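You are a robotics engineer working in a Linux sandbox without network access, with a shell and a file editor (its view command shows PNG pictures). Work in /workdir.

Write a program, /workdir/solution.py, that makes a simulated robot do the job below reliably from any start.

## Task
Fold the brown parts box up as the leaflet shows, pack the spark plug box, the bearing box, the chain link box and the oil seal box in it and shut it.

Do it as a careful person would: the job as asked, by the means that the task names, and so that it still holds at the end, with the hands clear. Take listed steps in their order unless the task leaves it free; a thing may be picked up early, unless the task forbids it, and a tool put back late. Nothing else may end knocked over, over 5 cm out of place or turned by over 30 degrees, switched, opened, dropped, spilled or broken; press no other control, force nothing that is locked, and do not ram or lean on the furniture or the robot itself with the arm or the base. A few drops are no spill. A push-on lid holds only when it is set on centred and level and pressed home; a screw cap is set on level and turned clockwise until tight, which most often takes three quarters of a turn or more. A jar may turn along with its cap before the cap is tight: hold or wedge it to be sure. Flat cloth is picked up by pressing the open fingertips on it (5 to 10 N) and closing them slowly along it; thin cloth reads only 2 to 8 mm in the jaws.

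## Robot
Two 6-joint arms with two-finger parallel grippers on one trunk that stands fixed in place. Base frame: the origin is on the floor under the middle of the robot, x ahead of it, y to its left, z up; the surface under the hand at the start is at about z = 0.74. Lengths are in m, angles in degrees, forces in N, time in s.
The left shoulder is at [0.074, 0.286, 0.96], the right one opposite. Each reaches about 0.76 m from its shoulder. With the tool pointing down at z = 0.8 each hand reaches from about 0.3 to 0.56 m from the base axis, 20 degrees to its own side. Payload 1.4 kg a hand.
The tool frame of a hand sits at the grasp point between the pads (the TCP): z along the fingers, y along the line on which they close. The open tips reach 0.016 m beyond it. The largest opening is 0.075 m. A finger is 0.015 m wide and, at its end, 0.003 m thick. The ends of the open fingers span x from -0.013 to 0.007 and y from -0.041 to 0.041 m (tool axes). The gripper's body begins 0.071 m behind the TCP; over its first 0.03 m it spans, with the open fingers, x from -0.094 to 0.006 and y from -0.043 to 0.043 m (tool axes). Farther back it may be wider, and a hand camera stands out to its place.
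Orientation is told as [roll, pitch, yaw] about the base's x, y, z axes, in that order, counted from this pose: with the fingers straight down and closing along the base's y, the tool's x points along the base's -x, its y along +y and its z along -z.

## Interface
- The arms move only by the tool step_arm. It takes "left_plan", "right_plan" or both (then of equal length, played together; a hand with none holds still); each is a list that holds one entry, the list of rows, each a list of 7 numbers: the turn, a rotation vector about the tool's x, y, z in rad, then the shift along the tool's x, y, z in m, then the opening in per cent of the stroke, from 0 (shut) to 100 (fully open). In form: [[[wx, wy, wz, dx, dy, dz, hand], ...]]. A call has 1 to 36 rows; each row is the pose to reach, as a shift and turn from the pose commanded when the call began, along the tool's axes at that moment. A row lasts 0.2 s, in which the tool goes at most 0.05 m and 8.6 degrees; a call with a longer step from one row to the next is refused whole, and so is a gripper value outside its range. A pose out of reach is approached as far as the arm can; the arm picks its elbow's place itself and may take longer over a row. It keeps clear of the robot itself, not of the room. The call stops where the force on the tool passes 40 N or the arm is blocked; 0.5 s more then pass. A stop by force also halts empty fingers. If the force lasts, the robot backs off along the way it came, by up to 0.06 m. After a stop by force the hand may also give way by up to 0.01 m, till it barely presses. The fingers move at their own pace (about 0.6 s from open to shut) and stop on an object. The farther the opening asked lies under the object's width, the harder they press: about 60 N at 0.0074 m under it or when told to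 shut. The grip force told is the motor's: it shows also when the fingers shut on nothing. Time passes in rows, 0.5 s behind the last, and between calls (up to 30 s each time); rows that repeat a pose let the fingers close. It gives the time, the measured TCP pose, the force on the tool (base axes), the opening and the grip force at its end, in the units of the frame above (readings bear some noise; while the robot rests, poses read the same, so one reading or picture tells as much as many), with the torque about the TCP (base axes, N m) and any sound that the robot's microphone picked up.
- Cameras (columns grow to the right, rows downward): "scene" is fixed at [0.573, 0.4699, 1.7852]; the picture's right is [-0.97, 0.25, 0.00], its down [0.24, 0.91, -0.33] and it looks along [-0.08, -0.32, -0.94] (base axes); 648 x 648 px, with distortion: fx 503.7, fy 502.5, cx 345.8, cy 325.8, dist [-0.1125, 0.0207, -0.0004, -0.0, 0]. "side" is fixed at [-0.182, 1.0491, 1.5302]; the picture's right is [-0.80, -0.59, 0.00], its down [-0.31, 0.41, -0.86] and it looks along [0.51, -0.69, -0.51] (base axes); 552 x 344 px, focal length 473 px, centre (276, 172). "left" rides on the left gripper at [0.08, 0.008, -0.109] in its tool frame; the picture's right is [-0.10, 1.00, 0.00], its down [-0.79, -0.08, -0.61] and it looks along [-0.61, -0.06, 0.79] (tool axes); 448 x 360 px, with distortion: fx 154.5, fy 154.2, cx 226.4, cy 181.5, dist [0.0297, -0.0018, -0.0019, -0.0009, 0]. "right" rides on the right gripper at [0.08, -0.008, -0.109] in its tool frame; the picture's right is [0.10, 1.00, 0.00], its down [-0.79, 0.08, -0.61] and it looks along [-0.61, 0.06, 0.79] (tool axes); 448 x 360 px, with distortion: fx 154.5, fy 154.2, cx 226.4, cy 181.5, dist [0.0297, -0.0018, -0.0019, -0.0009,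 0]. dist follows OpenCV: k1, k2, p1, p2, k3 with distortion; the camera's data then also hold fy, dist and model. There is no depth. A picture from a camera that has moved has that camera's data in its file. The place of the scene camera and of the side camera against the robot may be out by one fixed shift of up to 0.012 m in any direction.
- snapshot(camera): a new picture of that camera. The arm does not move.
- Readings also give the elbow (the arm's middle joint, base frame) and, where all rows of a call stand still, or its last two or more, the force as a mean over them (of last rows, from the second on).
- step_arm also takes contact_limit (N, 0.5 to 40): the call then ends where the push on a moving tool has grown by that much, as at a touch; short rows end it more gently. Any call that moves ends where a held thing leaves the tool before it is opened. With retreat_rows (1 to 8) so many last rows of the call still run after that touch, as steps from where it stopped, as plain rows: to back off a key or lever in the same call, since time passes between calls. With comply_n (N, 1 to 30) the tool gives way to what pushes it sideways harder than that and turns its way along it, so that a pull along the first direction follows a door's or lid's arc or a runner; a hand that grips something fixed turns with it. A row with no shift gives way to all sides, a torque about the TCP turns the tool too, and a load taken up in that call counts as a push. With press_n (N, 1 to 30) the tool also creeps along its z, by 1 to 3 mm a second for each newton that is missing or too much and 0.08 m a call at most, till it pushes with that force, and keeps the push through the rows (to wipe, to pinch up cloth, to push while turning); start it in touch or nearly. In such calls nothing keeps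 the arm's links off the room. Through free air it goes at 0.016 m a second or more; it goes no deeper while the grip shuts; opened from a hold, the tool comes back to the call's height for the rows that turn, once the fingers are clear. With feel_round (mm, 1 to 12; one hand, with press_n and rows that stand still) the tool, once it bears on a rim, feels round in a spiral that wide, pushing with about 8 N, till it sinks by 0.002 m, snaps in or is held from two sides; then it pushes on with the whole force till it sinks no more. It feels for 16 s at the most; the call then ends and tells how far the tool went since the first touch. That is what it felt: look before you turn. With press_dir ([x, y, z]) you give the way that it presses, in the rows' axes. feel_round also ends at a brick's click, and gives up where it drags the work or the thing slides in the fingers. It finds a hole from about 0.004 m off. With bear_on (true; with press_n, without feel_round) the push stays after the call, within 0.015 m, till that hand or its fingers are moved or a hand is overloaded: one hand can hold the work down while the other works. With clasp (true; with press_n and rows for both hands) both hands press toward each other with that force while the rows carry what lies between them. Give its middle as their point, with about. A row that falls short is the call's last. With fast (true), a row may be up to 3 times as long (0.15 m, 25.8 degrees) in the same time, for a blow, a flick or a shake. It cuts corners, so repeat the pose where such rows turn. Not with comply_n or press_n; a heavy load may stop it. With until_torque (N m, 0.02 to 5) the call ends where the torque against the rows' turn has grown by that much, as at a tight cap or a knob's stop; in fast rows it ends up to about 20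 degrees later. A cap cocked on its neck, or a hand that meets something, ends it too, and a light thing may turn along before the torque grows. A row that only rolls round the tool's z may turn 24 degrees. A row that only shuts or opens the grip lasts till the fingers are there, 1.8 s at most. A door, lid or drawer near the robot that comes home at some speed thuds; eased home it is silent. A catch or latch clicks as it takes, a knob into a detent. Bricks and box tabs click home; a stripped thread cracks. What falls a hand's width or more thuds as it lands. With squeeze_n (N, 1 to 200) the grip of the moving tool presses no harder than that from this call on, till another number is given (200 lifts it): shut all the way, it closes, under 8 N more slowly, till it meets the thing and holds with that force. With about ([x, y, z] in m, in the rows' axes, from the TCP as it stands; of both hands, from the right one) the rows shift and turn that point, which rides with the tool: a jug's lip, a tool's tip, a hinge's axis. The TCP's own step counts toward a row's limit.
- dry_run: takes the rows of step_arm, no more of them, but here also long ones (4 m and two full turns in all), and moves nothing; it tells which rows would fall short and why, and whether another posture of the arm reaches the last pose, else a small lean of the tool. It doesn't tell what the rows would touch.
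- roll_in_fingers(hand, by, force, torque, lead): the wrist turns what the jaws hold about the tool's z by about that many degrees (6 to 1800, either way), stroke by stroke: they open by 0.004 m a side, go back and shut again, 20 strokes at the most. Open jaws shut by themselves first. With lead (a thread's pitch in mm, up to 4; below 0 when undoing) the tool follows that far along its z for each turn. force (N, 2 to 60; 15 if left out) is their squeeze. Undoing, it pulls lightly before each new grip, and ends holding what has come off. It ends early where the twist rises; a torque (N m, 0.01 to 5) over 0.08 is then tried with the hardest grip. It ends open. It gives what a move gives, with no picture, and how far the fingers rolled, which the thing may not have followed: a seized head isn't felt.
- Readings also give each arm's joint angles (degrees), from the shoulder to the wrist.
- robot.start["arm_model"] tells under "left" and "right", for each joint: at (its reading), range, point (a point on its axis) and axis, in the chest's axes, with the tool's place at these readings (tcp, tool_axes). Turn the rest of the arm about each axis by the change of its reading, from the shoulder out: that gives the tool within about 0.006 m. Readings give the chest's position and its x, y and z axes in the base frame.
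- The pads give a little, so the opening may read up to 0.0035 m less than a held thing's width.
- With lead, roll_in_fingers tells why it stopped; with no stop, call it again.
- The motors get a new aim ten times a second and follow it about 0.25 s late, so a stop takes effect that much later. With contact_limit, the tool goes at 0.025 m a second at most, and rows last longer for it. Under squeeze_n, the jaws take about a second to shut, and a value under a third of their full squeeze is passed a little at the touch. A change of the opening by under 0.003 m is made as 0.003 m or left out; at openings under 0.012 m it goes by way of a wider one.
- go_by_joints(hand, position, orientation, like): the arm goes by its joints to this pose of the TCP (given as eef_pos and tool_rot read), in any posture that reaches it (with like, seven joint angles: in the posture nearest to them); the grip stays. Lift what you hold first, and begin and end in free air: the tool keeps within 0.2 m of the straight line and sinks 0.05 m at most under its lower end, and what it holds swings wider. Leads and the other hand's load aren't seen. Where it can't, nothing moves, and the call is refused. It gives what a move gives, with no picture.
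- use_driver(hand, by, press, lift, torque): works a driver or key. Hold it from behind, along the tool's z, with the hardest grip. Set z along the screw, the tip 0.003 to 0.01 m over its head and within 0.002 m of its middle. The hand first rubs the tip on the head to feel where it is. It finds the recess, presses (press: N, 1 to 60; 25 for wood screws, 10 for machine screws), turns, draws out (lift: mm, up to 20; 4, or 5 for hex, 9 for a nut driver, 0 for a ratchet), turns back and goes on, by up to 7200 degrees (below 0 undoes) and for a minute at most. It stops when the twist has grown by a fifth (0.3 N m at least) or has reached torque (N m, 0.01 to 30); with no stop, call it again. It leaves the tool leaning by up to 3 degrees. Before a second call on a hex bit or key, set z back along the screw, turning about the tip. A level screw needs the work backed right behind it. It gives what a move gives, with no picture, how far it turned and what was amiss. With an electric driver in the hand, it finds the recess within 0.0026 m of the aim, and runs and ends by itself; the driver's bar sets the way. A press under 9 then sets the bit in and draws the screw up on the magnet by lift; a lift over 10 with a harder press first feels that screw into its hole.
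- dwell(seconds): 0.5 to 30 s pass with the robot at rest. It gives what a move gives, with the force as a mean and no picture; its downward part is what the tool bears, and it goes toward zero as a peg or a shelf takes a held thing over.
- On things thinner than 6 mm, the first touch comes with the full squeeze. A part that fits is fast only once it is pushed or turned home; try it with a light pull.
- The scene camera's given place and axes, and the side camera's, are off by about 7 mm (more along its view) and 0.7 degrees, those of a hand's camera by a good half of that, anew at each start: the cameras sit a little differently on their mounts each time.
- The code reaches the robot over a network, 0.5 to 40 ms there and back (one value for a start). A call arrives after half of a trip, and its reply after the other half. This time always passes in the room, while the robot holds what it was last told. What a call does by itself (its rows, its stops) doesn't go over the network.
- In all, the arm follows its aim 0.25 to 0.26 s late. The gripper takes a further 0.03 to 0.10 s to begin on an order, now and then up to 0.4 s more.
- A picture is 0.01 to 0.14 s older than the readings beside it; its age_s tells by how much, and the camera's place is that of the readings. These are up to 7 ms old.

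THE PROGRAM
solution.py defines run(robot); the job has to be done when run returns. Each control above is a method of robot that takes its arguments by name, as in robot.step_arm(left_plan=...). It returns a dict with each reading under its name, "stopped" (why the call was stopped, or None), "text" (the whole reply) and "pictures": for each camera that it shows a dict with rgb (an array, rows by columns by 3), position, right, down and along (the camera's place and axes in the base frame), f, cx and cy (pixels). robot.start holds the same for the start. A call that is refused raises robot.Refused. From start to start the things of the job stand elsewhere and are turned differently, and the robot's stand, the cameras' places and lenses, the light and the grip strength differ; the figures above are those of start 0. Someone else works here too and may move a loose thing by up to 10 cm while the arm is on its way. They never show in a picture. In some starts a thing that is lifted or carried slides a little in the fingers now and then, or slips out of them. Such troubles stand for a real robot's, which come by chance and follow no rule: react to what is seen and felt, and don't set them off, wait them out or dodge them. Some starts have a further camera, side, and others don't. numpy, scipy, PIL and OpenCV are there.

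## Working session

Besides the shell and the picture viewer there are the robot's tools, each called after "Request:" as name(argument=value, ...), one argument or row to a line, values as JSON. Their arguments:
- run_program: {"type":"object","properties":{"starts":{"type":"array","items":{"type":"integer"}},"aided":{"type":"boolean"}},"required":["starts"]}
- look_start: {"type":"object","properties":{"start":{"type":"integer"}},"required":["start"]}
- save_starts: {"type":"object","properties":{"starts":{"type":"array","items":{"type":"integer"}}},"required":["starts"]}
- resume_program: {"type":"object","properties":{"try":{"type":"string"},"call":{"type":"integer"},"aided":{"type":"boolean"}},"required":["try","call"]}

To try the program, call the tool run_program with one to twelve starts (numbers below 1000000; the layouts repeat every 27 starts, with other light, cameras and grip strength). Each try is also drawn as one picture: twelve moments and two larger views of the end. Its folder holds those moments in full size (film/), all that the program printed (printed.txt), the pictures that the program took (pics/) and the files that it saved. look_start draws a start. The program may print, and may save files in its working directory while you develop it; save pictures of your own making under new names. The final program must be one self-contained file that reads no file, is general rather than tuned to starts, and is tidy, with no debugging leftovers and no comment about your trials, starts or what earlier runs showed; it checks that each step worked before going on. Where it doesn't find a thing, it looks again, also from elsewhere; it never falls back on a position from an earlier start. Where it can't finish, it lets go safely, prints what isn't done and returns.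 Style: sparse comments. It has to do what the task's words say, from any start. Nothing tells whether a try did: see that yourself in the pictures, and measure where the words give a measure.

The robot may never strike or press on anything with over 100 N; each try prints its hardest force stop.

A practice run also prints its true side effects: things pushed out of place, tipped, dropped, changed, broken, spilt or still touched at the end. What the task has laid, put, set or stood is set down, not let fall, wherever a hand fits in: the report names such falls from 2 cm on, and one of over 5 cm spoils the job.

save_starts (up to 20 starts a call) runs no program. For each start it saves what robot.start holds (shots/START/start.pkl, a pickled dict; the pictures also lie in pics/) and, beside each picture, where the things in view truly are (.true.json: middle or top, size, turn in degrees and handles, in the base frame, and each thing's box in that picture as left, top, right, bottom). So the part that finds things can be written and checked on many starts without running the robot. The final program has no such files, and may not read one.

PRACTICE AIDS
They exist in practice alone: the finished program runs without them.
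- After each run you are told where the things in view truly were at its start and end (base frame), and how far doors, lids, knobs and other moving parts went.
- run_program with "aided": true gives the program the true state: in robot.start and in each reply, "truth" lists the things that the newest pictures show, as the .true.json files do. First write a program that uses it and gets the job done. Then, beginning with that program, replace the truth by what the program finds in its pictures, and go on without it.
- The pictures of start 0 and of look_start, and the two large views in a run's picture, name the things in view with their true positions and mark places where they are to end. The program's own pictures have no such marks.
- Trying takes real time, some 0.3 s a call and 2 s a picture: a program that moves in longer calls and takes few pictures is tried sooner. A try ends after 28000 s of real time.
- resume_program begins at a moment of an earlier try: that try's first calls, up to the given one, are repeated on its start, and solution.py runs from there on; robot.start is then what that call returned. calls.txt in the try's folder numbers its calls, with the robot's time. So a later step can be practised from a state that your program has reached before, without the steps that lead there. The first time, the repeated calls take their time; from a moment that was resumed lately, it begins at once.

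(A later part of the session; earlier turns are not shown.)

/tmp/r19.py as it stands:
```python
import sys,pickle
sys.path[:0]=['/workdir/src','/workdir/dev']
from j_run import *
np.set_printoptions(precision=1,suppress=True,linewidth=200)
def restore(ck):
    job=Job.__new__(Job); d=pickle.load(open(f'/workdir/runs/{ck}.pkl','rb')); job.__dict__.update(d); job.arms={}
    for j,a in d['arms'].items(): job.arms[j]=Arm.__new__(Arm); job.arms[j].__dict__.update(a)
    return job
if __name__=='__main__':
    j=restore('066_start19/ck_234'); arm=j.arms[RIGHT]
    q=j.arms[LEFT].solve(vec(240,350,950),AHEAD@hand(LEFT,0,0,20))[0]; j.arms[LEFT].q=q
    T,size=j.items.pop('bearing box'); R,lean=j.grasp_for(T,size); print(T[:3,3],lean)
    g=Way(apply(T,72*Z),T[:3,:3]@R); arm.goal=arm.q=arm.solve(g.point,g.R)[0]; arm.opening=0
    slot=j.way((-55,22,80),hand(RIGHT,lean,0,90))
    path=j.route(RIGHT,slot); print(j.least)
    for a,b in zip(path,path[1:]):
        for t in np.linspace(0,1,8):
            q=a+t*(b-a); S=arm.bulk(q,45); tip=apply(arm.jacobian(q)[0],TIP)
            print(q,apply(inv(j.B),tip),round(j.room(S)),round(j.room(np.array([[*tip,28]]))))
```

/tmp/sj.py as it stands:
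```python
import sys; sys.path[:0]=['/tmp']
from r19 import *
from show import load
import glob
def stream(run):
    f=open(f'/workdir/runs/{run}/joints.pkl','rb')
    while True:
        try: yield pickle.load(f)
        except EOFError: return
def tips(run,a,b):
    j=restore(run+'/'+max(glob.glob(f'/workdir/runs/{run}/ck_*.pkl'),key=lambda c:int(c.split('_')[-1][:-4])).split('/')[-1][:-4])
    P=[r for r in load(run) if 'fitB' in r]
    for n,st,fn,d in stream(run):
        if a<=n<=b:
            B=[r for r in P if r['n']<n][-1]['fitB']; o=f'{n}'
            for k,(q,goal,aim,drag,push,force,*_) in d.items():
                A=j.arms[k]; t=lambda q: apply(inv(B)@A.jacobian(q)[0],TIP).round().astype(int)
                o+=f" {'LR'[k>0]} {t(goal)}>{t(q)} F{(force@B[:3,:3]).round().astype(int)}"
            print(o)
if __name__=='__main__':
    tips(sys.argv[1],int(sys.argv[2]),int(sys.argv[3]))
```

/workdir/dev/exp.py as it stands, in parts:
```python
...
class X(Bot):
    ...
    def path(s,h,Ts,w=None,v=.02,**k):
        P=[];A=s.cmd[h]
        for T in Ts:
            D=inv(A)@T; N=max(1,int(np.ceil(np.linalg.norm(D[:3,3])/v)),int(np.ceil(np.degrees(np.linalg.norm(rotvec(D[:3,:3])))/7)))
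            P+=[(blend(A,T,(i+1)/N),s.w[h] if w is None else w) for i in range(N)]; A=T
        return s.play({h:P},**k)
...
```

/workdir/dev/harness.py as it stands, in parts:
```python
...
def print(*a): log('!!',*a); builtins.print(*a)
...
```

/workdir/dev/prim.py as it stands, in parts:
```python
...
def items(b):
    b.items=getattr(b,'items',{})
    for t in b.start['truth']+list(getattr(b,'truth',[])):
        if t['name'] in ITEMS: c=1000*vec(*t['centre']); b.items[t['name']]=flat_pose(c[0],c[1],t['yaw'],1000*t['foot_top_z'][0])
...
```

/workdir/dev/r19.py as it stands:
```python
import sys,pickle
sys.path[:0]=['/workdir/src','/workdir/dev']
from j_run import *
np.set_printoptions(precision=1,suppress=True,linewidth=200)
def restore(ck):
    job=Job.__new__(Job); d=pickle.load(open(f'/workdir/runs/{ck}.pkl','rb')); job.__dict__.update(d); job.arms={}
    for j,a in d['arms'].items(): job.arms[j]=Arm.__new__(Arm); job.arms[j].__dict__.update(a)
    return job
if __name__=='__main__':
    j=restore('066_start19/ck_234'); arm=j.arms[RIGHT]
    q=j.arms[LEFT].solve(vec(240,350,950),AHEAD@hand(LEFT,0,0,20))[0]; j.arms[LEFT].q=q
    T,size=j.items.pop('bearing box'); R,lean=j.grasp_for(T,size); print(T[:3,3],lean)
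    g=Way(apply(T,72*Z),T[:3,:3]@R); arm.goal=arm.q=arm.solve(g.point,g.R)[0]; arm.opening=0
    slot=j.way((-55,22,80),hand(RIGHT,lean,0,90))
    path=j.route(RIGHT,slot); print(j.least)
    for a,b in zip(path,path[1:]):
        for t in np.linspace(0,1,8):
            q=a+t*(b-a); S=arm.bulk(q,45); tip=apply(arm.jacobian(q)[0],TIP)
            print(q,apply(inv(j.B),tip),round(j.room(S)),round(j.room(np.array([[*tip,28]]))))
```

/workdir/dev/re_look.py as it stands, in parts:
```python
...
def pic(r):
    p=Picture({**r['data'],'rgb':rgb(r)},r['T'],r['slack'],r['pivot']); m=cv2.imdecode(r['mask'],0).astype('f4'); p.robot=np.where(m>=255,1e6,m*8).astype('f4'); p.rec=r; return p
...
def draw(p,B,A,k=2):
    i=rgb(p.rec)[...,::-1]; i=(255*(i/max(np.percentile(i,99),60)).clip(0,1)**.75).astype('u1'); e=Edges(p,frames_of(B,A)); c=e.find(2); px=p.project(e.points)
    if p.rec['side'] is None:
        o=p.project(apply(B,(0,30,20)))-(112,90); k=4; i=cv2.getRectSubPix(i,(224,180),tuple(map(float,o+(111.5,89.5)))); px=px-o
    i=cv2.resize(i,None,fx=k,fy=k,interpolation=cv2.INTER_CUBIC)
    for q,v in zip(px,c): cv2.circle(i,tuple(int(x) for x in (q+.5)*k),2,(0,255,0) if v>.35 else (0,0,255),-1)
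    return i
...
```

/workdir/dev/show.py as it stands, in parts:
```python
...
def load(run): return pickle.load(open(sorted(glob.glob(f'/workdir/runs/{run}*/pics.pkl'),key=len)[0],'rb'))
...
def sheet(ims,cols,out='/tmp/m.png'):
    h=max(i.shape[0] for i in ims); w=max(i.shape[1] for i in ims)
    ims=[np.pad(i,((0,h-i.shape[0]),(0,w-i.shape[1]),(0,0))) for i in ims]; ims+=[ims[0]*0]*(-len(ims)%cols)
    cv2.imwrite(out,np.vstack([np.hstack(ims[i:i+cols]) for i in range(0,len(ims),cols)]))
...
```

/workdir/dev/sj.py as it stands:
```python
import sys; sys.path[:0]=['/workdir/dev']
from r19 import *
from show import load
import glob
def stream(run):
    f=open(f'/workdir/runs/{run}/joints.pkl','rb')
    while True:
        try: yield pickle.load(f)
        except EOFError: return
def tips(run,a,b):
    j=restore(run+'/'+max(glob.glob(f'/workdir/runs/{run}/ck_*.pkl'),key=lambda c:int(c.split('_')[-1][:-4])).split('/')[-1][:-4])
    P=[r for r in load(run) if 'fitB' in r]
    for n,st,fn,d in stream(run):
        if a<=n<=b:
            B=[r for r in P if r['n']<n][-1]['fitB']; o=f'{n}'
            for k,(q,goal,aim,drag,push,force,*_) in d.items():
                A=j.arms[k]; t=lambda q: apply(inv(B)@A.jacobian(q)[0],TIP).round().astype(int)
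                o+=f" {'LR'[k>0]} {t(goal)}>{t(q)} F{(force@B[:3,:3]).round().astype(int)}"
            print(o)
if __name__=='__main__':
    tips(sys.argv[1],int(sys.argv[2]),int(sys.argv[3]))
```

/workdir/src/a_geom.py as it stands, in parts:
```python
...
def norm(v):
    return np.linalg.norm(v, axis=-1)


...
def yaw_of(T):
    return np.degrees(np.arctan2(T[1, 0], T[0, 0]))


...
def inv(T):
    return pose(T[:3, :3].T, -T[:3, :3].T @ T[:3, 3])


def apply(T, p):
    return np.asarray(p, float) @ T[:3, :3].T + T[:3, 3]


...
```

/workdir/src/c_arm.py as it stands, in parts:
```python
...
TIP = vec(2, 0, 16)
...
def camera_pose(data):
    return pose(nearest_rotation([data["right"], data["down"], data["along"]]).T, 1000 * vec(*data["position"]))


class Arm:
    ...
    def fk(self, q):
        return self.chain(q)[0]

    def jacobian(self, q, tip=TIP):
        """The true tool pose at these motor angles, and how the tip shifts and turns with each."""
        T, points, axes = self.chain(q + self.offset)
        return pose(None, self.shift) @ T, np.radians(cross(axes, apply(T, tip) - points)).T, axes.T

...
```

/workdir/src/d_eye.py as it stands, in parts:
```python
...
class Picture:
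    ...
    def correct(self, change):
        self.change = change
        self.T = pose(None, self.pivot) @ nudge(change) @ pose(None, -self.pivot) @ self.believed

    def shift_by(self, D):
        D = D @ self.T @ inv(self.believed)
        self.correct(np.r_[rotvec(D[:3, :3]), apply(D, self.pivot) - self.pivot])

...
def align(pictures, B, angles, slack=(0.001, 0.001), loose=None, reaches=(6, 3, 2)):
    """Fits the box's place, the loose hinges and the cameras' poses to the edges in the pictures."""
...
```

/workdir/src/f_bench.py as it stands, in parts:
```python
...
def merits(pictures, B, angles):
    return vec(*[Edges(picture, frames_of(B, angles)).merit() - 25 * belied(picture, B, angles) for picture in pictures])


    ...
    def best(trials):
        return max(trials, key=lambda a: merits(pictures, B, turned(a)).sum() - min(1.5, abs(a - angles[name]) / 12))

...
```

View /tmp/m.png

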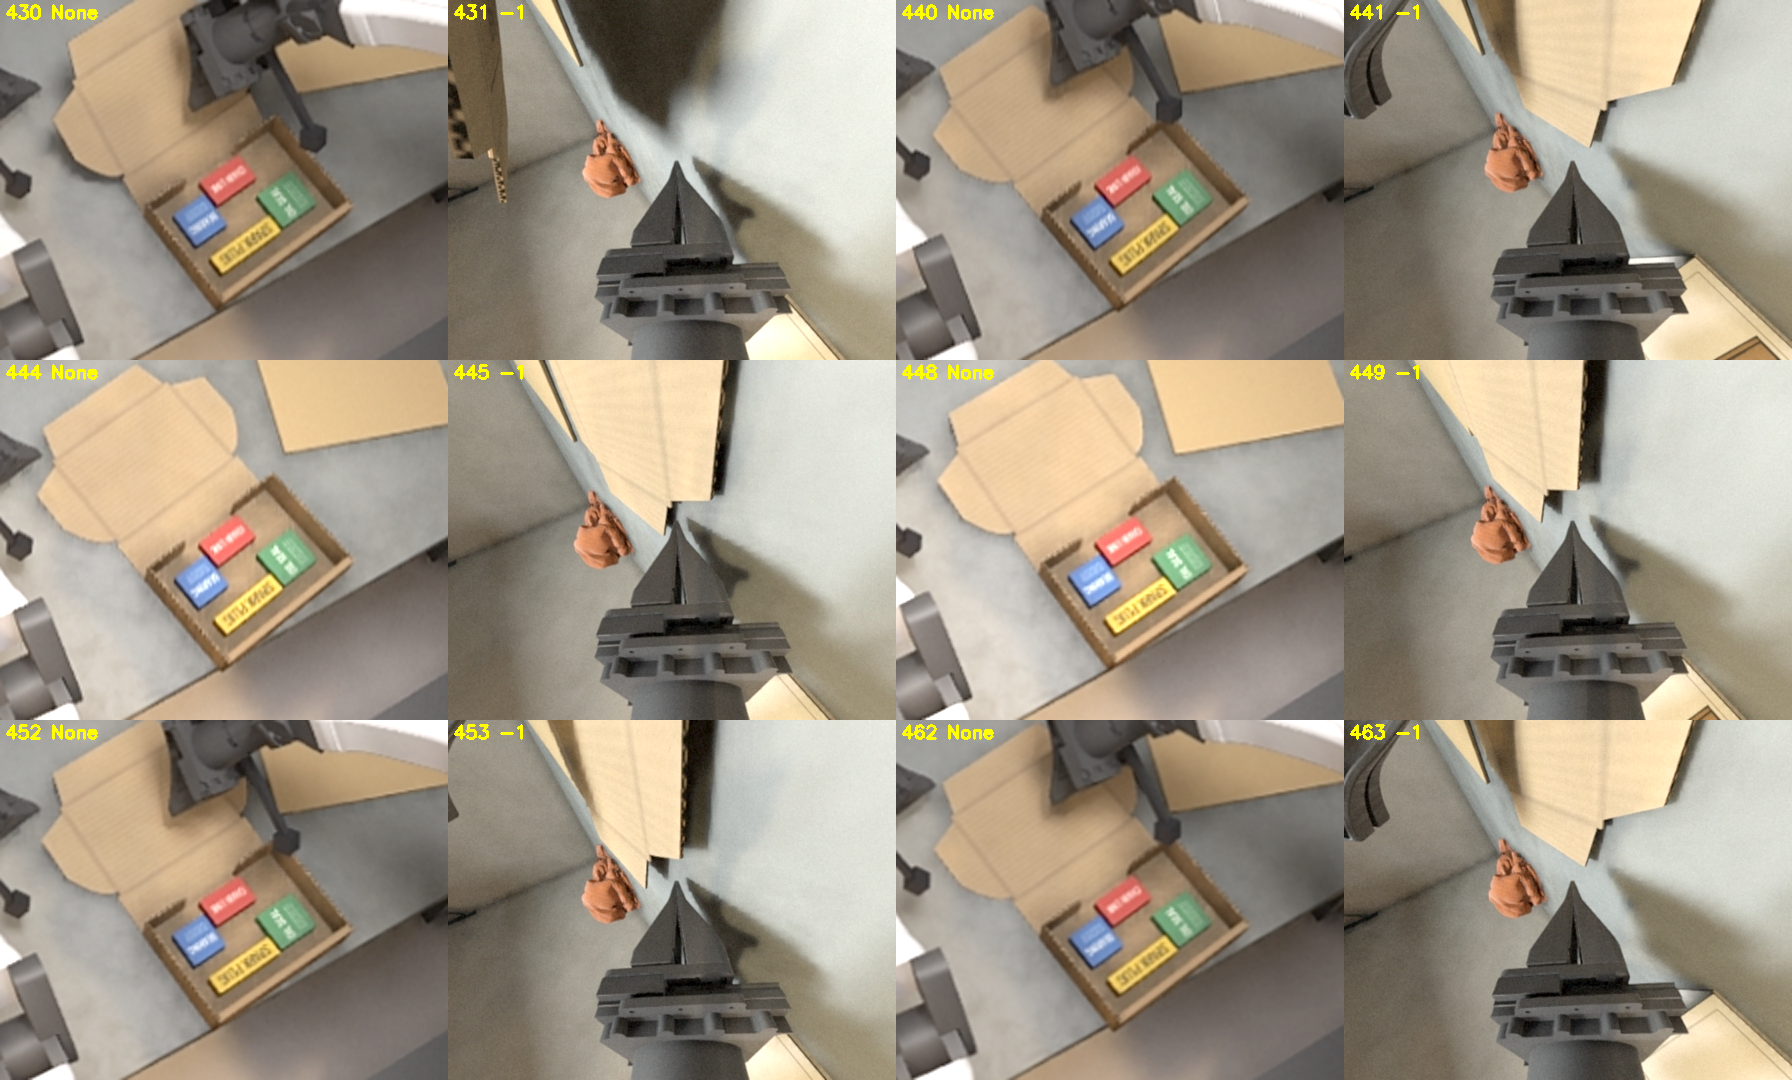

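```bash
cd /workdir && cat > /tmp/t2.py <<'E'
import sys; sys.path[:0]=['/workdir/dev','/workdir/src']
from re_look import *
R=load(sys.argv[1]); ims=[]
for r in R:
    if r['n'] in map(int,sys.argv[2:]):
        p=pic(r); A={**r['fitA'],**{k:r['true'][k] for k in('flap','back')}}
        if r['side'] is None: p.T=r['fitT']
        ims.append(cv2.resize(draw(p,r['fitB'],A),None,fx=.7,fy=.7,interpolation=cv2.INTER_AREA))
sheet(ims,3)
E
python /tmp/t2.py 086_start72 441 445 444
```

```text
(no output)
```

View /tmp/m.png

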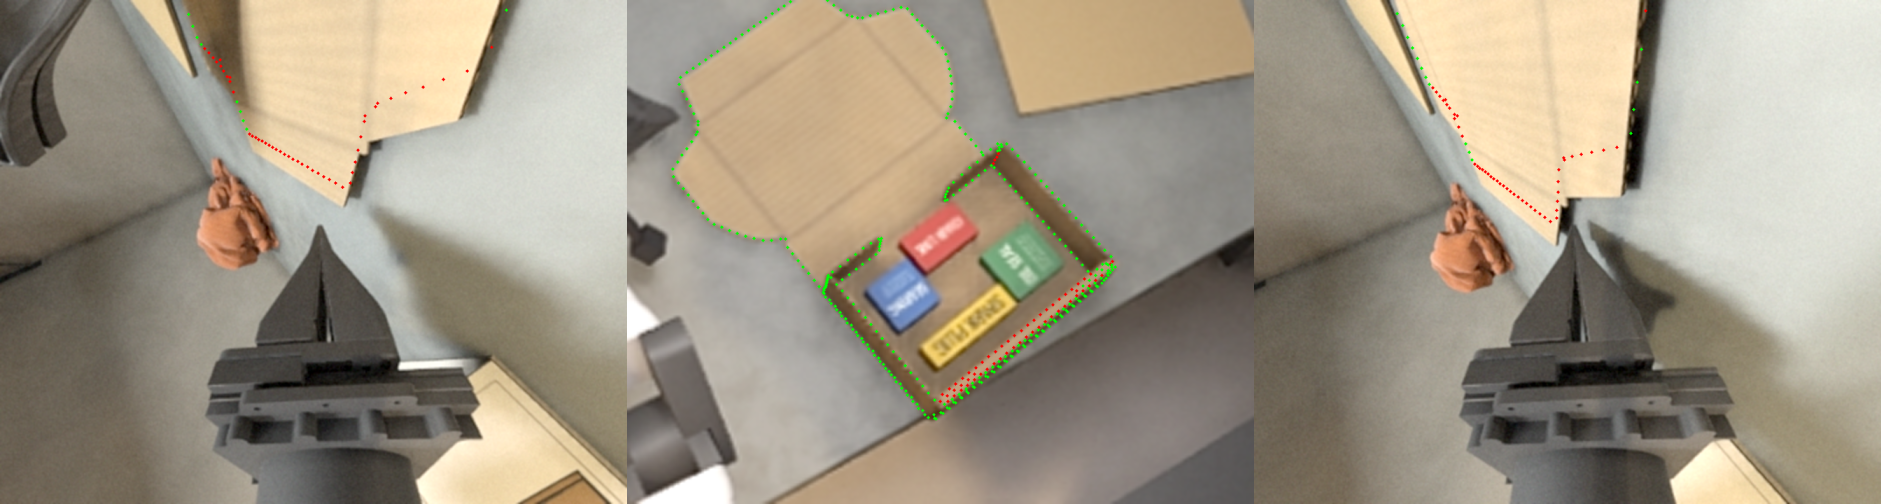

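```bash
cd /workdir && cat > dev/herr.py <<'E'
import sys; sys.path[:0]=['/workdir/dev','/workdir/src']
from re_look import *
def err(r):
    p=pic(r); A={**r['fitA'],**{k:r['true'][k] for k in('flap','back') if k in r['true']}}; B=r['fitB']; best=[]
    p.slack=(2,10)
    for d in itertools.product((-10,0,10),repeat=3):
        p.correct(np.r_[0,0,0,d]); align([p],B,A,reaches=(10,5,3,2)); best.append((merits([p],B,A)[0],p.change))
    m,c=max(best,key=lambda b:b[0]-norm(b[1][3:])/10); return m,c[:3]@B[:3,:3],c[3:]@B[:3,:3]
for run in sys.argv[2:]:
    R=[r for r in load(run) if r['side'] is not None and sys.argv[1] in r['step'] and r.get('expect')][:1]
    for r in R:
        m,a,t=err(r); print(run,r['n'],r['side'],'tip',apply(inv(r['fitB']),r['pivot']).round(),r['pivot'].round(),'m',round(m),'rot',a,'shift',t.round())
E
OMP_NUM_THREADS=1 python dev/herr.py flap $(cd runs; ls -d 083* 086*)
```

```text
083_start11 406 -1 tip [-100.  296.   46.] [620. 100. 786.] m 13 rot [-0.4  0.   0.5] shift [ -8. -10.  -5.]
083_start12 354 -1 tip [-89. 304.  46.] [638. 117. 786.] m 13 rot [ 0.8 -0.   0.3] shift [ -3. -11.  -2.]
083_start13 459 -1 tip [-104.  293.   44.] [650. 136. 784.] m 14 rot [-0.3  0.3  0.6] shift [-9. -8. -4.]
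083_start14 363 -1 tip [-99. 298.  52.] [649. 129. 792.] m 9 rot [-0.3 -0.1  1.1] shift [-16.  -0.  -8.]
083_start15 399 -1 tip [-101.  296.   46.] [645. 170. 786.] m 7 rot [-0.3 -0.8  0.4] shift [ -6.   2. -12.]
083_start16 356 -1 tip [-100.  297.   49.] [653. 127. 789.] m 5 rot [-0.1  0.2  0.4] shift [-4. -3. -3.]
083_start4 331 -1 tip [-100.  294.   46.] [625. 113. 786.] m 5 rot [ 0.5  0.4 -0.3] shift [-4. -3.  3.]
083_start8 425 -1 tip [-100.  293.   46.] [615. 116. 786.] m 12 rot [-1.  -0.1  0.4] shift [ -5.  -0. -10.]
086_start58 350 -1 tip [-101.  294.   46.] [628. 118. 786.] m 10 rot [ 0.5  0.8 -0. ] shift [-5. -2.  1.]
086_start60 357 -1 tip [-92. 293.  46.] [582. 129. 786.] m 16 rot [ 0.6 -0.1  0.5] shift [ -7. -17.  -1.]
086_start71 333 -1 tip [-98. 297.  52.] [649. 140. 792.] m 8 rot [ 0.4 -0.7  0.6] shift [-8. -2. -0.]
086_start72 441 -1 tip [-91. 308.  51.] [661. 128. 791.] m 12 rot [-0.6 -0.2 -0.8] shift [  1. -15.  -3.]
086_start73 358 -1 tip [-99. 290.  46.] [615. 102. 786.] m 9 rot [-0.6 -0.1  0.1] shift [-0. -1. -9.]
086_start74 405 -1 tip [-55.  -1. 150.] [318. 156. 890.] m 67 rot [-0.6  0.7 -0.4] shift [0. 2. 2.]
086_start76 343 -1 tip [-108.  284.   46.] [598. 203. 786.] m 9 rot [ 1.3 -0.7 -0.1] shift [-4. -2.  6.]
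086_start79 334 -1 tip [-98. 293.  45.] [616. 136. 785.] m 9 rot [0.4 0.3 1. ] shift [-7.  2. -7.]
```

```bash
cd /workdir && cat > dev/herr2.py <<'E'
import sys; sys.path[:0]=['/workdir/dev','/workdir/src']
from re_look import *
import collections
O=collections.defaultdict(list)
for run in sys.argv[1:]:
    for r in load(run):
        if r['side'] is None or not r.get('fitA') or not any(w in r['step'] for w in('wing','raise','shut','side')): continue
        p=pic(r); B=r['fitB']; A=r['fitA']; p.slack=(3,10); p.shift_by(r['fitT']@inv(p.T)); align([p],B,A,reaches=(4,3,2)); m=merits([p],B,A)[0]
        tip=apply(inv(B),r['pivot']); key=(r['side'],r['step'][:8]+r['step'][-5:],*(np.round(tip/(70,70,50))*(70,70,50)).astype(int).tolist())
        O[key].append((m,*p.change[:3]@B[:3,:3],*p.change[3:]@B[:3,:3]))
for k,v in sorted(O.items()):
    v=np.array(v); g=v[v[:,0]>12]
    if len(g)>5: print(k,len(g),len(v),np.median(g,0),'sd',g[:,4:].std(0))
E
OMP_NUM_THREADS=1 python dev/herr2.py $(cd runs; ls -d 083* 086*)
```

```text
(-1, 'fold the side', -140, 0, 50) 46 46 [22.3  0.1 -0.4  0.   0.5  0.7  1.9] sd [0.8 1.1 0.9]
(-1, 'fold the side', -140, 0, 100) 16 16 [31.   0.2 -0.4 -0.1 -0.  -0.7  1.3] sd [0.6 0.7 0.9]
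(-1, 'fold the wing', -140, 210, 50) 13 14 [26.   0.4 -0.3 -0.2 -0.2  0.  -0.8] sd [1.3 1.2 1. ]
(-1, 'fold the wing', -70, 0, 100) 8 8 [25.4 -0.1  0.5  0.1  0.4 -1.2  1.7] sd [0.9 2.4 1.9]
(-1, 'raise th wall', -140, 70, 150) 14 14 [27.8  0.7 -0.3  0.2 -2.4 -0.1  2.2] sd [0.8 1.4 0.6]
(-1, 'raise th wall', -70, 0, 100) 33 34 [25.9  0.1  0.8 -0.2  0.4 -0.8  1.9] sd [1.7 1.7 2.2]
(-1, 'shut thee lid', -140, 210, 0) 13 13 [16.2 -0.2 -0.3  0.1  2.   1.8 -0.1] sd [1.8 1.  1.2]
(-1, 'shut thee lid', -70, 0, 100) 24 24 [37.2 -0.5  0.3 -0.3 -0.8 -2.6  1.5] sd [1.4 2.4 1.4]
(-1, 'shut thee lid', -70, 0, 150) 17 17 [36.2 -0.7 -0.4 -0.1  1.3  0.6  0.1] sd [1.3 1.3 1.4]
(1, 'fold the side', 140, 0, 0) 8 8 [16.9  0.5  0.2 -0.2 -0.6  2.5  1.7] sd [1.2 0.7 1. ]
(1, 'fold the side', 140, 0, 50) 45 45 [22.3  0.4  0.3 -0.  -1.6  1.8  2.3] sd [1.1 1.5 1.2]
(1, 'fold the side', 140, 0, 100) 17 17 [37.7  0.3 -0.2 -0.1  1.2 -1.   5.5] sd [1.2 1.3 1.8]
(1, 'fold the wing', 140, 210, 0) 12 13 [19.9 -0.1  0.3 -0.8  1.1  0.1  2.8] sd [1.6 1.3 1.9]
(1, 'fold the wing', 140, 210, 50) 15 15 [29.8  0.2  0.4 -0.8  1.2 -1.1  1. ] sd [1.  1.2 1.2]
(1, 'shut thee lid', 70, 0, 150) 17 17 [36.9 -0.5  0.3 -0.2 -2.4  0.6  3.4] sd [1.4 2.4 2. ]
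(1, 'shut thee lid', 140, -70, 50) 6 15 [17.7  0.   0.5  0.2  0.2 -0.4  3.9] sd [0.9 1.8 2.4]
```

```bash
cd /workdir && cat > /tmp/t3.py <<'E'
import sys; sys.path[:0]=['/workdir/dev','/workdir/src']
from re_look import *
from sj import stream
ims=[]
for run in sys.argv[1:]:
    r=[r for r in load(run) if r['side'] is not None and 'flap' in r['step'] and r.get('expect')][0]
    p=pic(r); A={**r['fitA'],**{k:r['true'][k] for k in('flap','back')}}
    ims.append(draw(p,r['fitB'],A)[:420,200:750]); print(run,[d[-1][0] for n,st,fn,d in stream(run) if n<r['n'] and -1 in d][-1],A['flap'])
sheet(ims,3)
E
python /tmp/t3.py 086_start72 086_start60 083_start12 083_start16 086_start73 086_start79
```

```text
086_start72 [ 2.4 85.2 22.6 34.5 43.9 33.8] 2.4
086_start60 [ 2.5 84.8 21.5 58.7 35.   7.9] 54.0
083_start12 [ 4.8 84.5 23.4 40.8 44.2 27.6] 33.6
083_start16 [ 1.8 83.2 27.8 33.6 40.9 31. ] 45.2
086_start73 [ 4.8 85.7 22.  48.3 39.6 21.3] 42.7
086_start79 [ 0.6 83.5 26.4 50.5 40.8 19.4] 53.6
```

View /tmp/m.png

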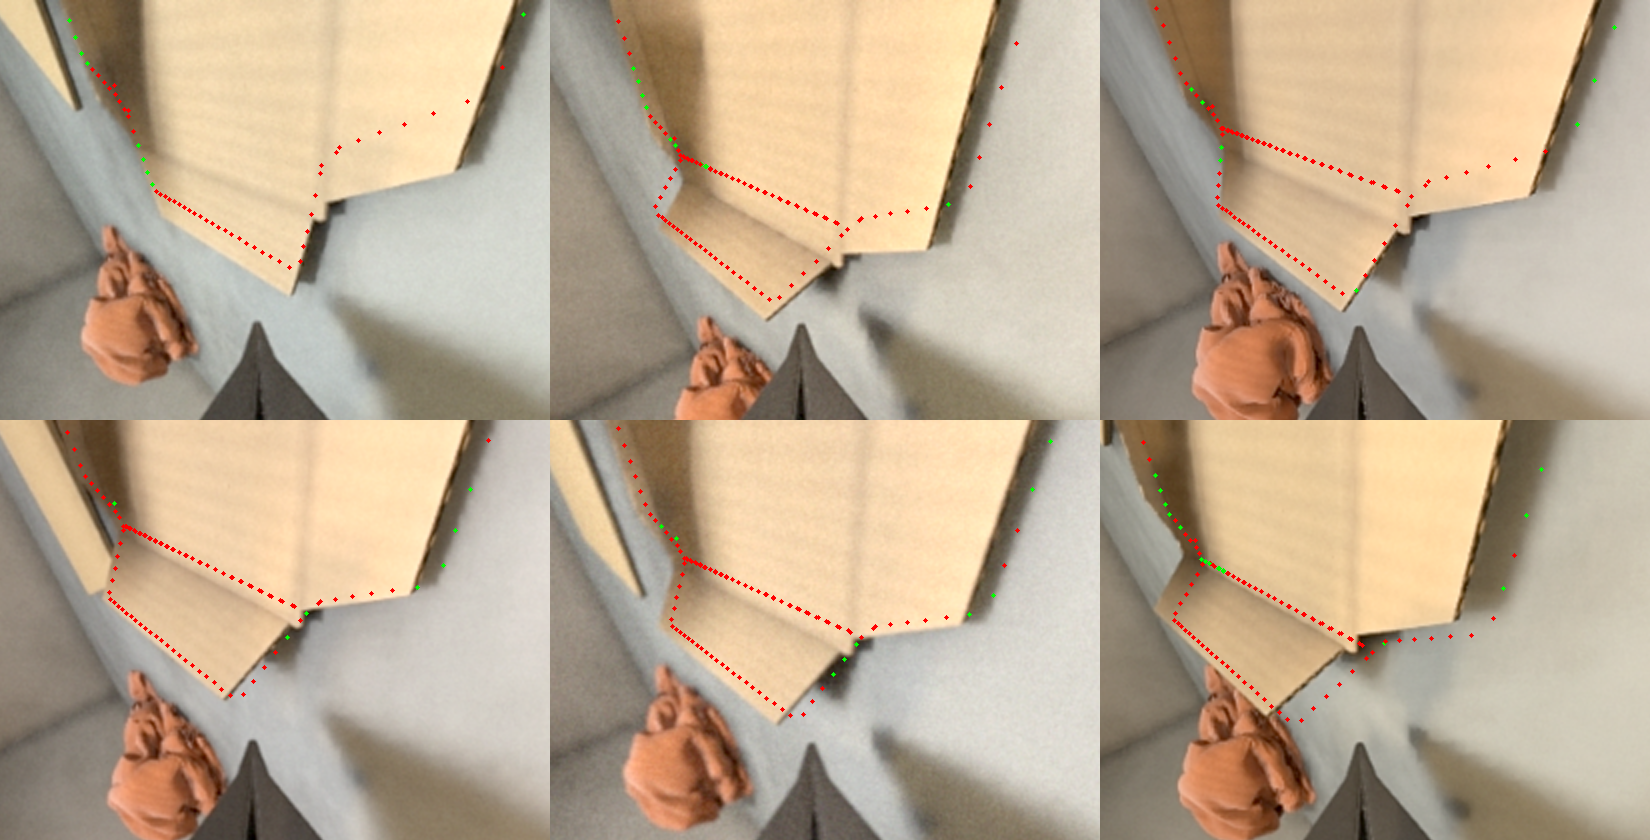

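```bash
cd /workdir && cat > /tmp/t4.py <<'E'
import sys; sys.path[:0]=['/workdir/dev','/workdir/src']
from re_look import *
from sj import *
for run in sys.argv[1:]:
    r=[r for r in load(run) if r['side'] is not None and 'flap' in r['step'] and r.get('expect')][0]
    j=restore(run+'/'+sorted(glob.glob(f'/workdir/runs/{run}/ck_*.pkl'),key=lambda c:int(c.split('_')[-1][:-4]))[-1].split('/')[-1][:-4]); a=j.arms[-1]
    d=[d[-1] for n,st,fn,d in stream(run) if n<r['n'] and -1 in d][-1]; q=d[0]
    print(run,'fk-reading',a.fk(q)[:3,3]-d[6][:3,3],'cam-told',camera_pose(r['data'])[:3,3]-(d[6]@a.told_mount)[:3,3],'off',a.offset,a.shift,'Berr',(r['fitB']-r['TB'])[:2,3],round(yaw_of(r['fitB'])-yaw_of(r['TB']),1),'tip-read',apply(a.jacobian(q)[0],TIP)-apply(d[6],TIP))
E
python /tmp/t4.py 086_start72 086_start60 083_start12 083_start16 086_start73 086_start79
```

```text
086_start72 fk-reading [ 0.1  0.4 -0. ] cam-told [-2.6  0.4  0.2] off [ 0.2 -0.9  1.4  1.9  0.  -1.9] [ 4.2  4.4 -1.1] Berr [-6.7  3.8] 0.5 tip-read [-4.   4.  -3.5]
086_start60 fk-reading [-0.5 -0.2 -0.2] cam-told [-0.1  0.3 -0.2] off [ 0.2 -0.7  0.2  3.6  2.6 -0.3] [ 2.7  1.5 -5.6] Berr [-7.4  4.1] 0.7 tip-read [-6.9  4.6 -7.3]
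083_start12 fk-reading [-0.6 -0.8  0.1] cam-told [-2.   1.8  0.4] off [-0.7  0.1  0.2  1.9 -2.5 -2.5] [ 7.2  6.5 -0.5] Berr [-2.3  1.7] 0.8 tip-read [-1.9  9.9 -0.8]
083_start16 fk-reading [ 0.  -0.1 -0.3] cam-told [-0.9  1.   4.2] off [ 0.8  0.4 -0.4  1.3  2.5 -0.4] [-0.1  2.9  1.3] Berr [-3.4  3. ] -0.2 tip-read [-2.1 -0.8 -8.5]
086_start73 fk-reading [-0.1  0.4 -0.6] cam-told [-5.1  1.3  2.2] off [ 0.6 -1.1  0.8 -2.3  1.8  2.3] [ 0.4  4.1 -2.2] Berr [8.5 0.6] 0.5 tip-read [8.3 0.3 2.6]
086_start79 fk-reading [-0.1 -0.  -0.3] cam-told [-0.8  0.5 -0.3] off [ 0.9 -1.2 -0.1 -2.5 -0.1 -0.1] [-3.5 -1.3 -4.9] Berr [ 6.7 -6.9] -0.1 tip-read [  5.8 -10.2   7.7]
```

```bash
cd /workdir && sed -n '/FOLD THE LID/,$p' runs/086_start58/log.txt | sed 's/ Lbe=[0-9/]*//; s/ Rbe=[0-9/]*//' | cut -c1-130 | head -44; python dev/sj.py 086_start58 408 422;  python dev/show.py 086_start58 412 424 lsr 4
```

```text
326 t=533 cpu=66 FOLD THE LID'S FLAP
   place [328.  12. -90.] 1.7s
 330 stay box(369,30,-84) err(1,6,-0.6) back=37/36 m 50 23 [0 1 0]
 336 shift box(334,15,-89) err(-0,7,-0.4) back=37/36 m 33 25 [-2  3  1]
 340 stay box(333,14,-89) err(1,6,0.0) back=37/36 m 59 6 [ 1  0 -1]
 350 crease box(334,17,-90) err(1,6,-0.1) back=8/10 flap=55/56 m 63 -2 [-2  1 -3]
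350 t=573 cpu=75 FOLD THE LEFT WING
 354 stay box(334,17,-90) err(1,6,-0.0) back=8/10 flap=55/56 m 64 14 [ 0  0 -1]
 365 crease box(334,17,-90) err(1,6,-0.4) back=6/10 flap=55/56 Lw=97/95 m 69 9 [-1  0 -2]
365 t=593 cpu=78 FOLD THE RIGHT WING
 369 stay box(334,17,-90) err(1,6,-0.1) back=7/10 lid=3/-1 flap=54/56 Lw=97/95 m 82 6 [ 1 -1 -2]
 373 hoist box(331,19,-90) err(1,6,0.1) back=12/15 lid=3/-1 flap=54/56 Lw=97/95 m 86 11 [ 5 -5  1]
 377 stay box(331,19,-90) err(1,6,-0.2) back=12/15 flap=54/56 Lw=97/95 m 49 26 [1 0 1]
 388 crease box(332,19,-90) err(-2,6,-1.3) flap=54/56 Lw=96/95 Rw=102/95 m 36 32 [ 0 -2 -1]
388 t=632 cpu=84 SHUT THE LID
 392 stay box(332,17,-90) err(0,6,-0.7) back=3/0 flap=52/56 Lw=96/95 Rw=101/95 m 79 2 [0 0 0]
 396 hoist box(332,17,-89) err(-0,6,0.5) back=10/6 flap=52/56 Lw=96/95 Rw=101/95 m 83 11 [ 1 -3 -1]
   place [360.  32. -82.] 1.0s
 400 stay box(332,18,-90) err(-1,6,-0.2) back=8/6 lid=-3 flap=52 Lw=95/95 Rw=100 m 55 30 [1 0 0]
 406 shift box(355,31,-83) err(1,6,-0.2) back=7/0 lid=-4 flap=53 Lw=95/94 Rw=101 m 67 21 [-4  2  0]
 408 bring_over box(355,31,-83) err(1,6,-0.4) back=5/0 lid=-5 flap=54 Lw=95 Rw=101 m 62 39 [-5  1  1]
 412 stay box(355,30,-83) err(1,6,-0.3) back=4 lid=-5/-0 flap=54/56 Lw=95/94 Rw=100 m 102 25 [1 0 1]
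 419 bring_over box(359,29,-86) err(0,5,0.3) back=14/0 lid=-14 flap=55 Lw=95 Rw=100 m 71 9 27 [ 2 -1  1] [5 1 6]
 424 bring_over box(359,30,-86) err(-0,5,-0.3) flap=55 Lw=95 Rw=100 m 70 29 35 [ 0 -1  0] [ 1 -1  3]
!! shut the lid: the wings haven't gone in
 433 inspect box(359,29,-86) err(1,5,0.3) back=8 lid=-7 flap=53 Lw=95 Rw=100 m 99
 439 inspect box(360,28,-86) err(1,6,-0.0) lid=-4 flap=56 Lw=95 Rw=100 m 94 78 80 [ 0 -2  0] [-3  2  3]
439 t=726 cpu=128 SHUT THE LID
 442 stay box(359,29,-86) err(1,5,0.1) back=3/0 lid=-3/-0 flap=55/56 Lw=95/95 Rw=100/95 m 99 3 [ 4 -3 -1]
   lean off 442 right 19
   lean off 443 right 15
 446 hoist box(357,29,-86) err(1,5,0.3) back=8/-0 lid=-6/0 flap=54/56 Lw=95/95 Rw=101/95 m 97 1 [ 3 -2  0]
 448 bring_over box(357,29,-86) err(1,5,-0.1) back=5/-0 lid=-8/0 flap=55/56 Lw=95/95 Rw=101/95 m 95 46 [ 0 -1  2]
 452 stay box(357,29,-86) err(1,5,-0.1) back=5 lid=-7/0 flap=55/56 Lw=95/95 Rw=101 m 97 24 [1 2 2]
   # 454 ['the left forearm leant on something, up to 8 N'] [array([ 7., -1., -1.]), array([-2., -4., 21.])]
 459 bring_over box(361,29,-89) err(-1,5,0.2) back=12/0 lid=-13 flap=56 Lw=95 Rw=101 m 68 9 27 [2 0 1] [4 2 6]
 464 bring_over box(361,30,-89) err(-2,5,0.1) back=33/0 lid=57 flap=56 Lw=95 Rw=101 m 33 1 22 [1 1 1] [2 1 3]
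!! shut the lid: the wings haven't gone in
 473 inspect box(362,28,-89) err(0,6,0.4) back=10 lid=-10 flap=54 Lw=95 Rw=101 m 96
 479 inspect box(362,27,-89) err(1,6,0.1) flap=58 Lw=95 Rw=101 m 89 82 81 [ 1 -1  0] [-3  2  4]
479 t=826 cpu=171 SHUT THE LID
 482 stay box(362,28,-89) err(0,6,0.3) flap=57/56 Lw=95/95 Rw=100/95 m 94 7 [ 5 -4 -1]
   lean off 482 right 15
   lean off 483 right 11
409 L [-123  208   18]>[-125  207   15] F[ 0 -4  2]
410 R [ 97 -45  82]>[ 99 -49  80] F[1 0 2]
413 R [ 87 -45  52]>[ 89 -48  47] F[ 5 -2 23]
414 L [-15   3 148]>[-15   1 148] F[ 1  7 -1]
415 L [-15  -8 115]>[-16 -11 113] F[-3 -1  2]
416 L [-15  -6  99]>[-16  -7  99] F[-3 -5  1]
420 L [-25  38  80]>[-28  35  75] F[-1 -4  1]
421 R [132 -60  72]>[132 -56  72] F[-1  4 -3]
7
```

View /tmp/m.png

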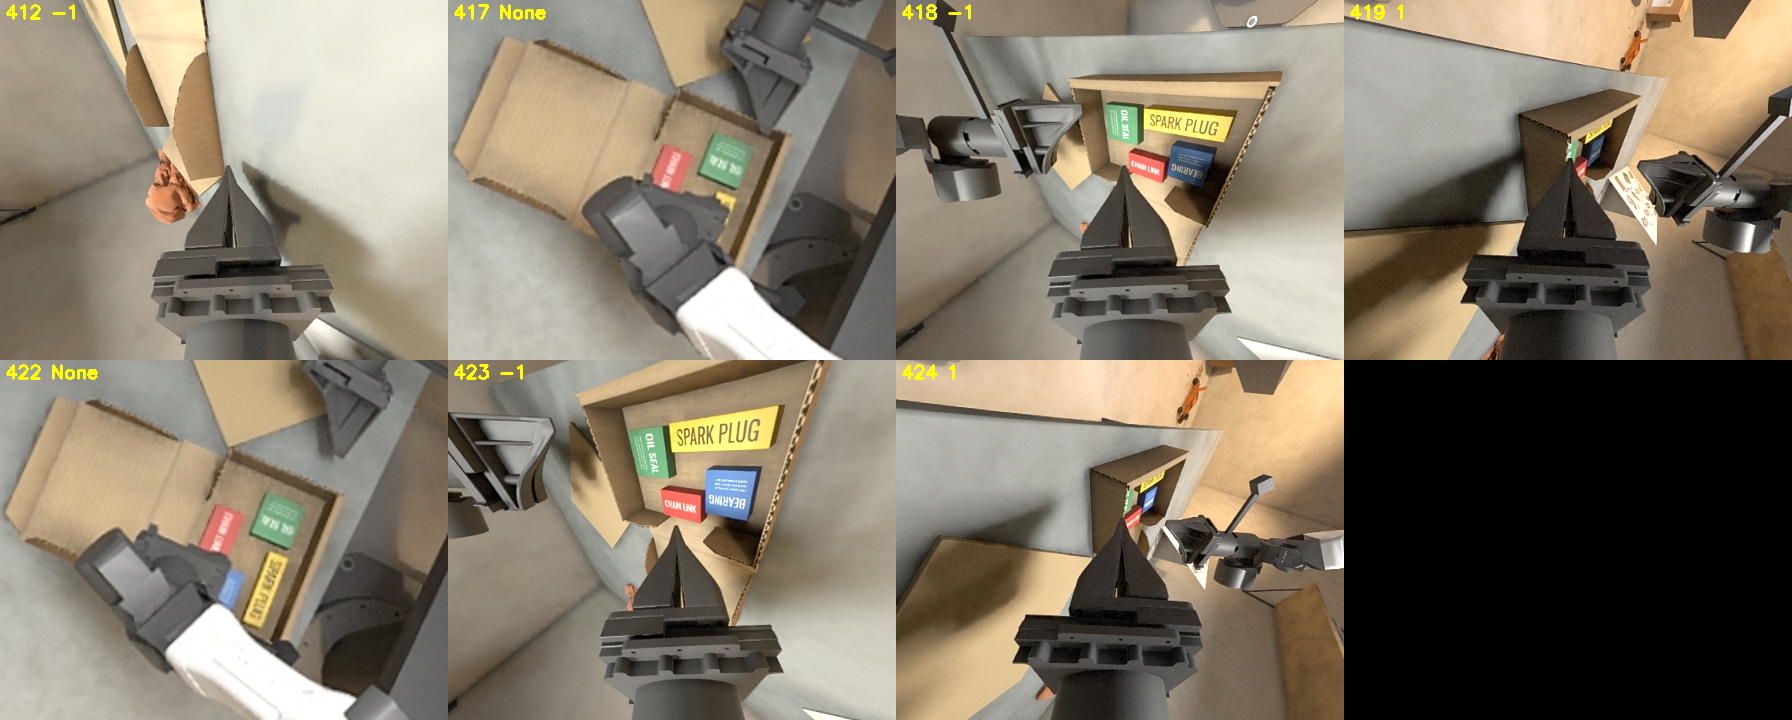

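```bash
cd /workdir && python dev/sj.py 086_start58 370 404; python dev/show.py 086_start58 386 406 lsr 4
```

```text
370 R [ 58 154 189]>[ 58 154 188] F[0 8 0]
371 R [103 279  84]>[104 278  77] F[-1  8 -3]
374 R [162 205  23]>[163 200  23] F[-1  0  2]
375 L [  0 158  68]>[  0 157  68] F[-3 -6  2]
378 L [  0 166  33]>[  0 165  32] F[-2 -6  2] R [124 205   4]>[124 205   3] F[0 1 1]
379 L [  0 170   3]>[  2 165   5] F[-8 -5 28]
380 R [111 205  27]>[111 209  28] F[ 2  3 -6]
381 R [ 91 205  33]>[ 94 208  33] F[ 4  2 -2]
382 R [ 69 205  23]>[ 72 208  19] F[ 7 -7  4]
383 R [ 61 205   7]>[ 69 208   7] F[ 8 -7 14]
384 R [ 61 205   7]>[ 71 207   3] F[ 6  1 20]
385 R [138 205  63]>[139 209  62] F[-1  9 -2]
386 L [  0 170  73]>[  2 170  74] F[ 0  0 -4]
389 L [-331  -94  210]>[-331  -96  210] F[1 3 1]
390 R [103 300  20]>[104 301  20] F[ 1 -9  2]
393 R [ 58 161 186]>[ 58 159 185] F[0 8 1]
394 R [103 283  74]>[105 284  69] F[ 0  1 -2]
397 R [366 -96 210]>[366 -97 210] F[0 3 1]
398 L [-96   0  88]>[-96   0  88] F[-4 -5  1]
401 L [-97   0  23]>[-99  -1  23] F[ 1 -1  3]
402 L [-97   0  23]>[-97   2  22] F[-1 -1  2]
403 L [-109   15   23]>[-110   14   22] F[-3 -5  0]
404 L [-109   15   93]>[-108   18   92] F[ 1  1 -4]
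10
```

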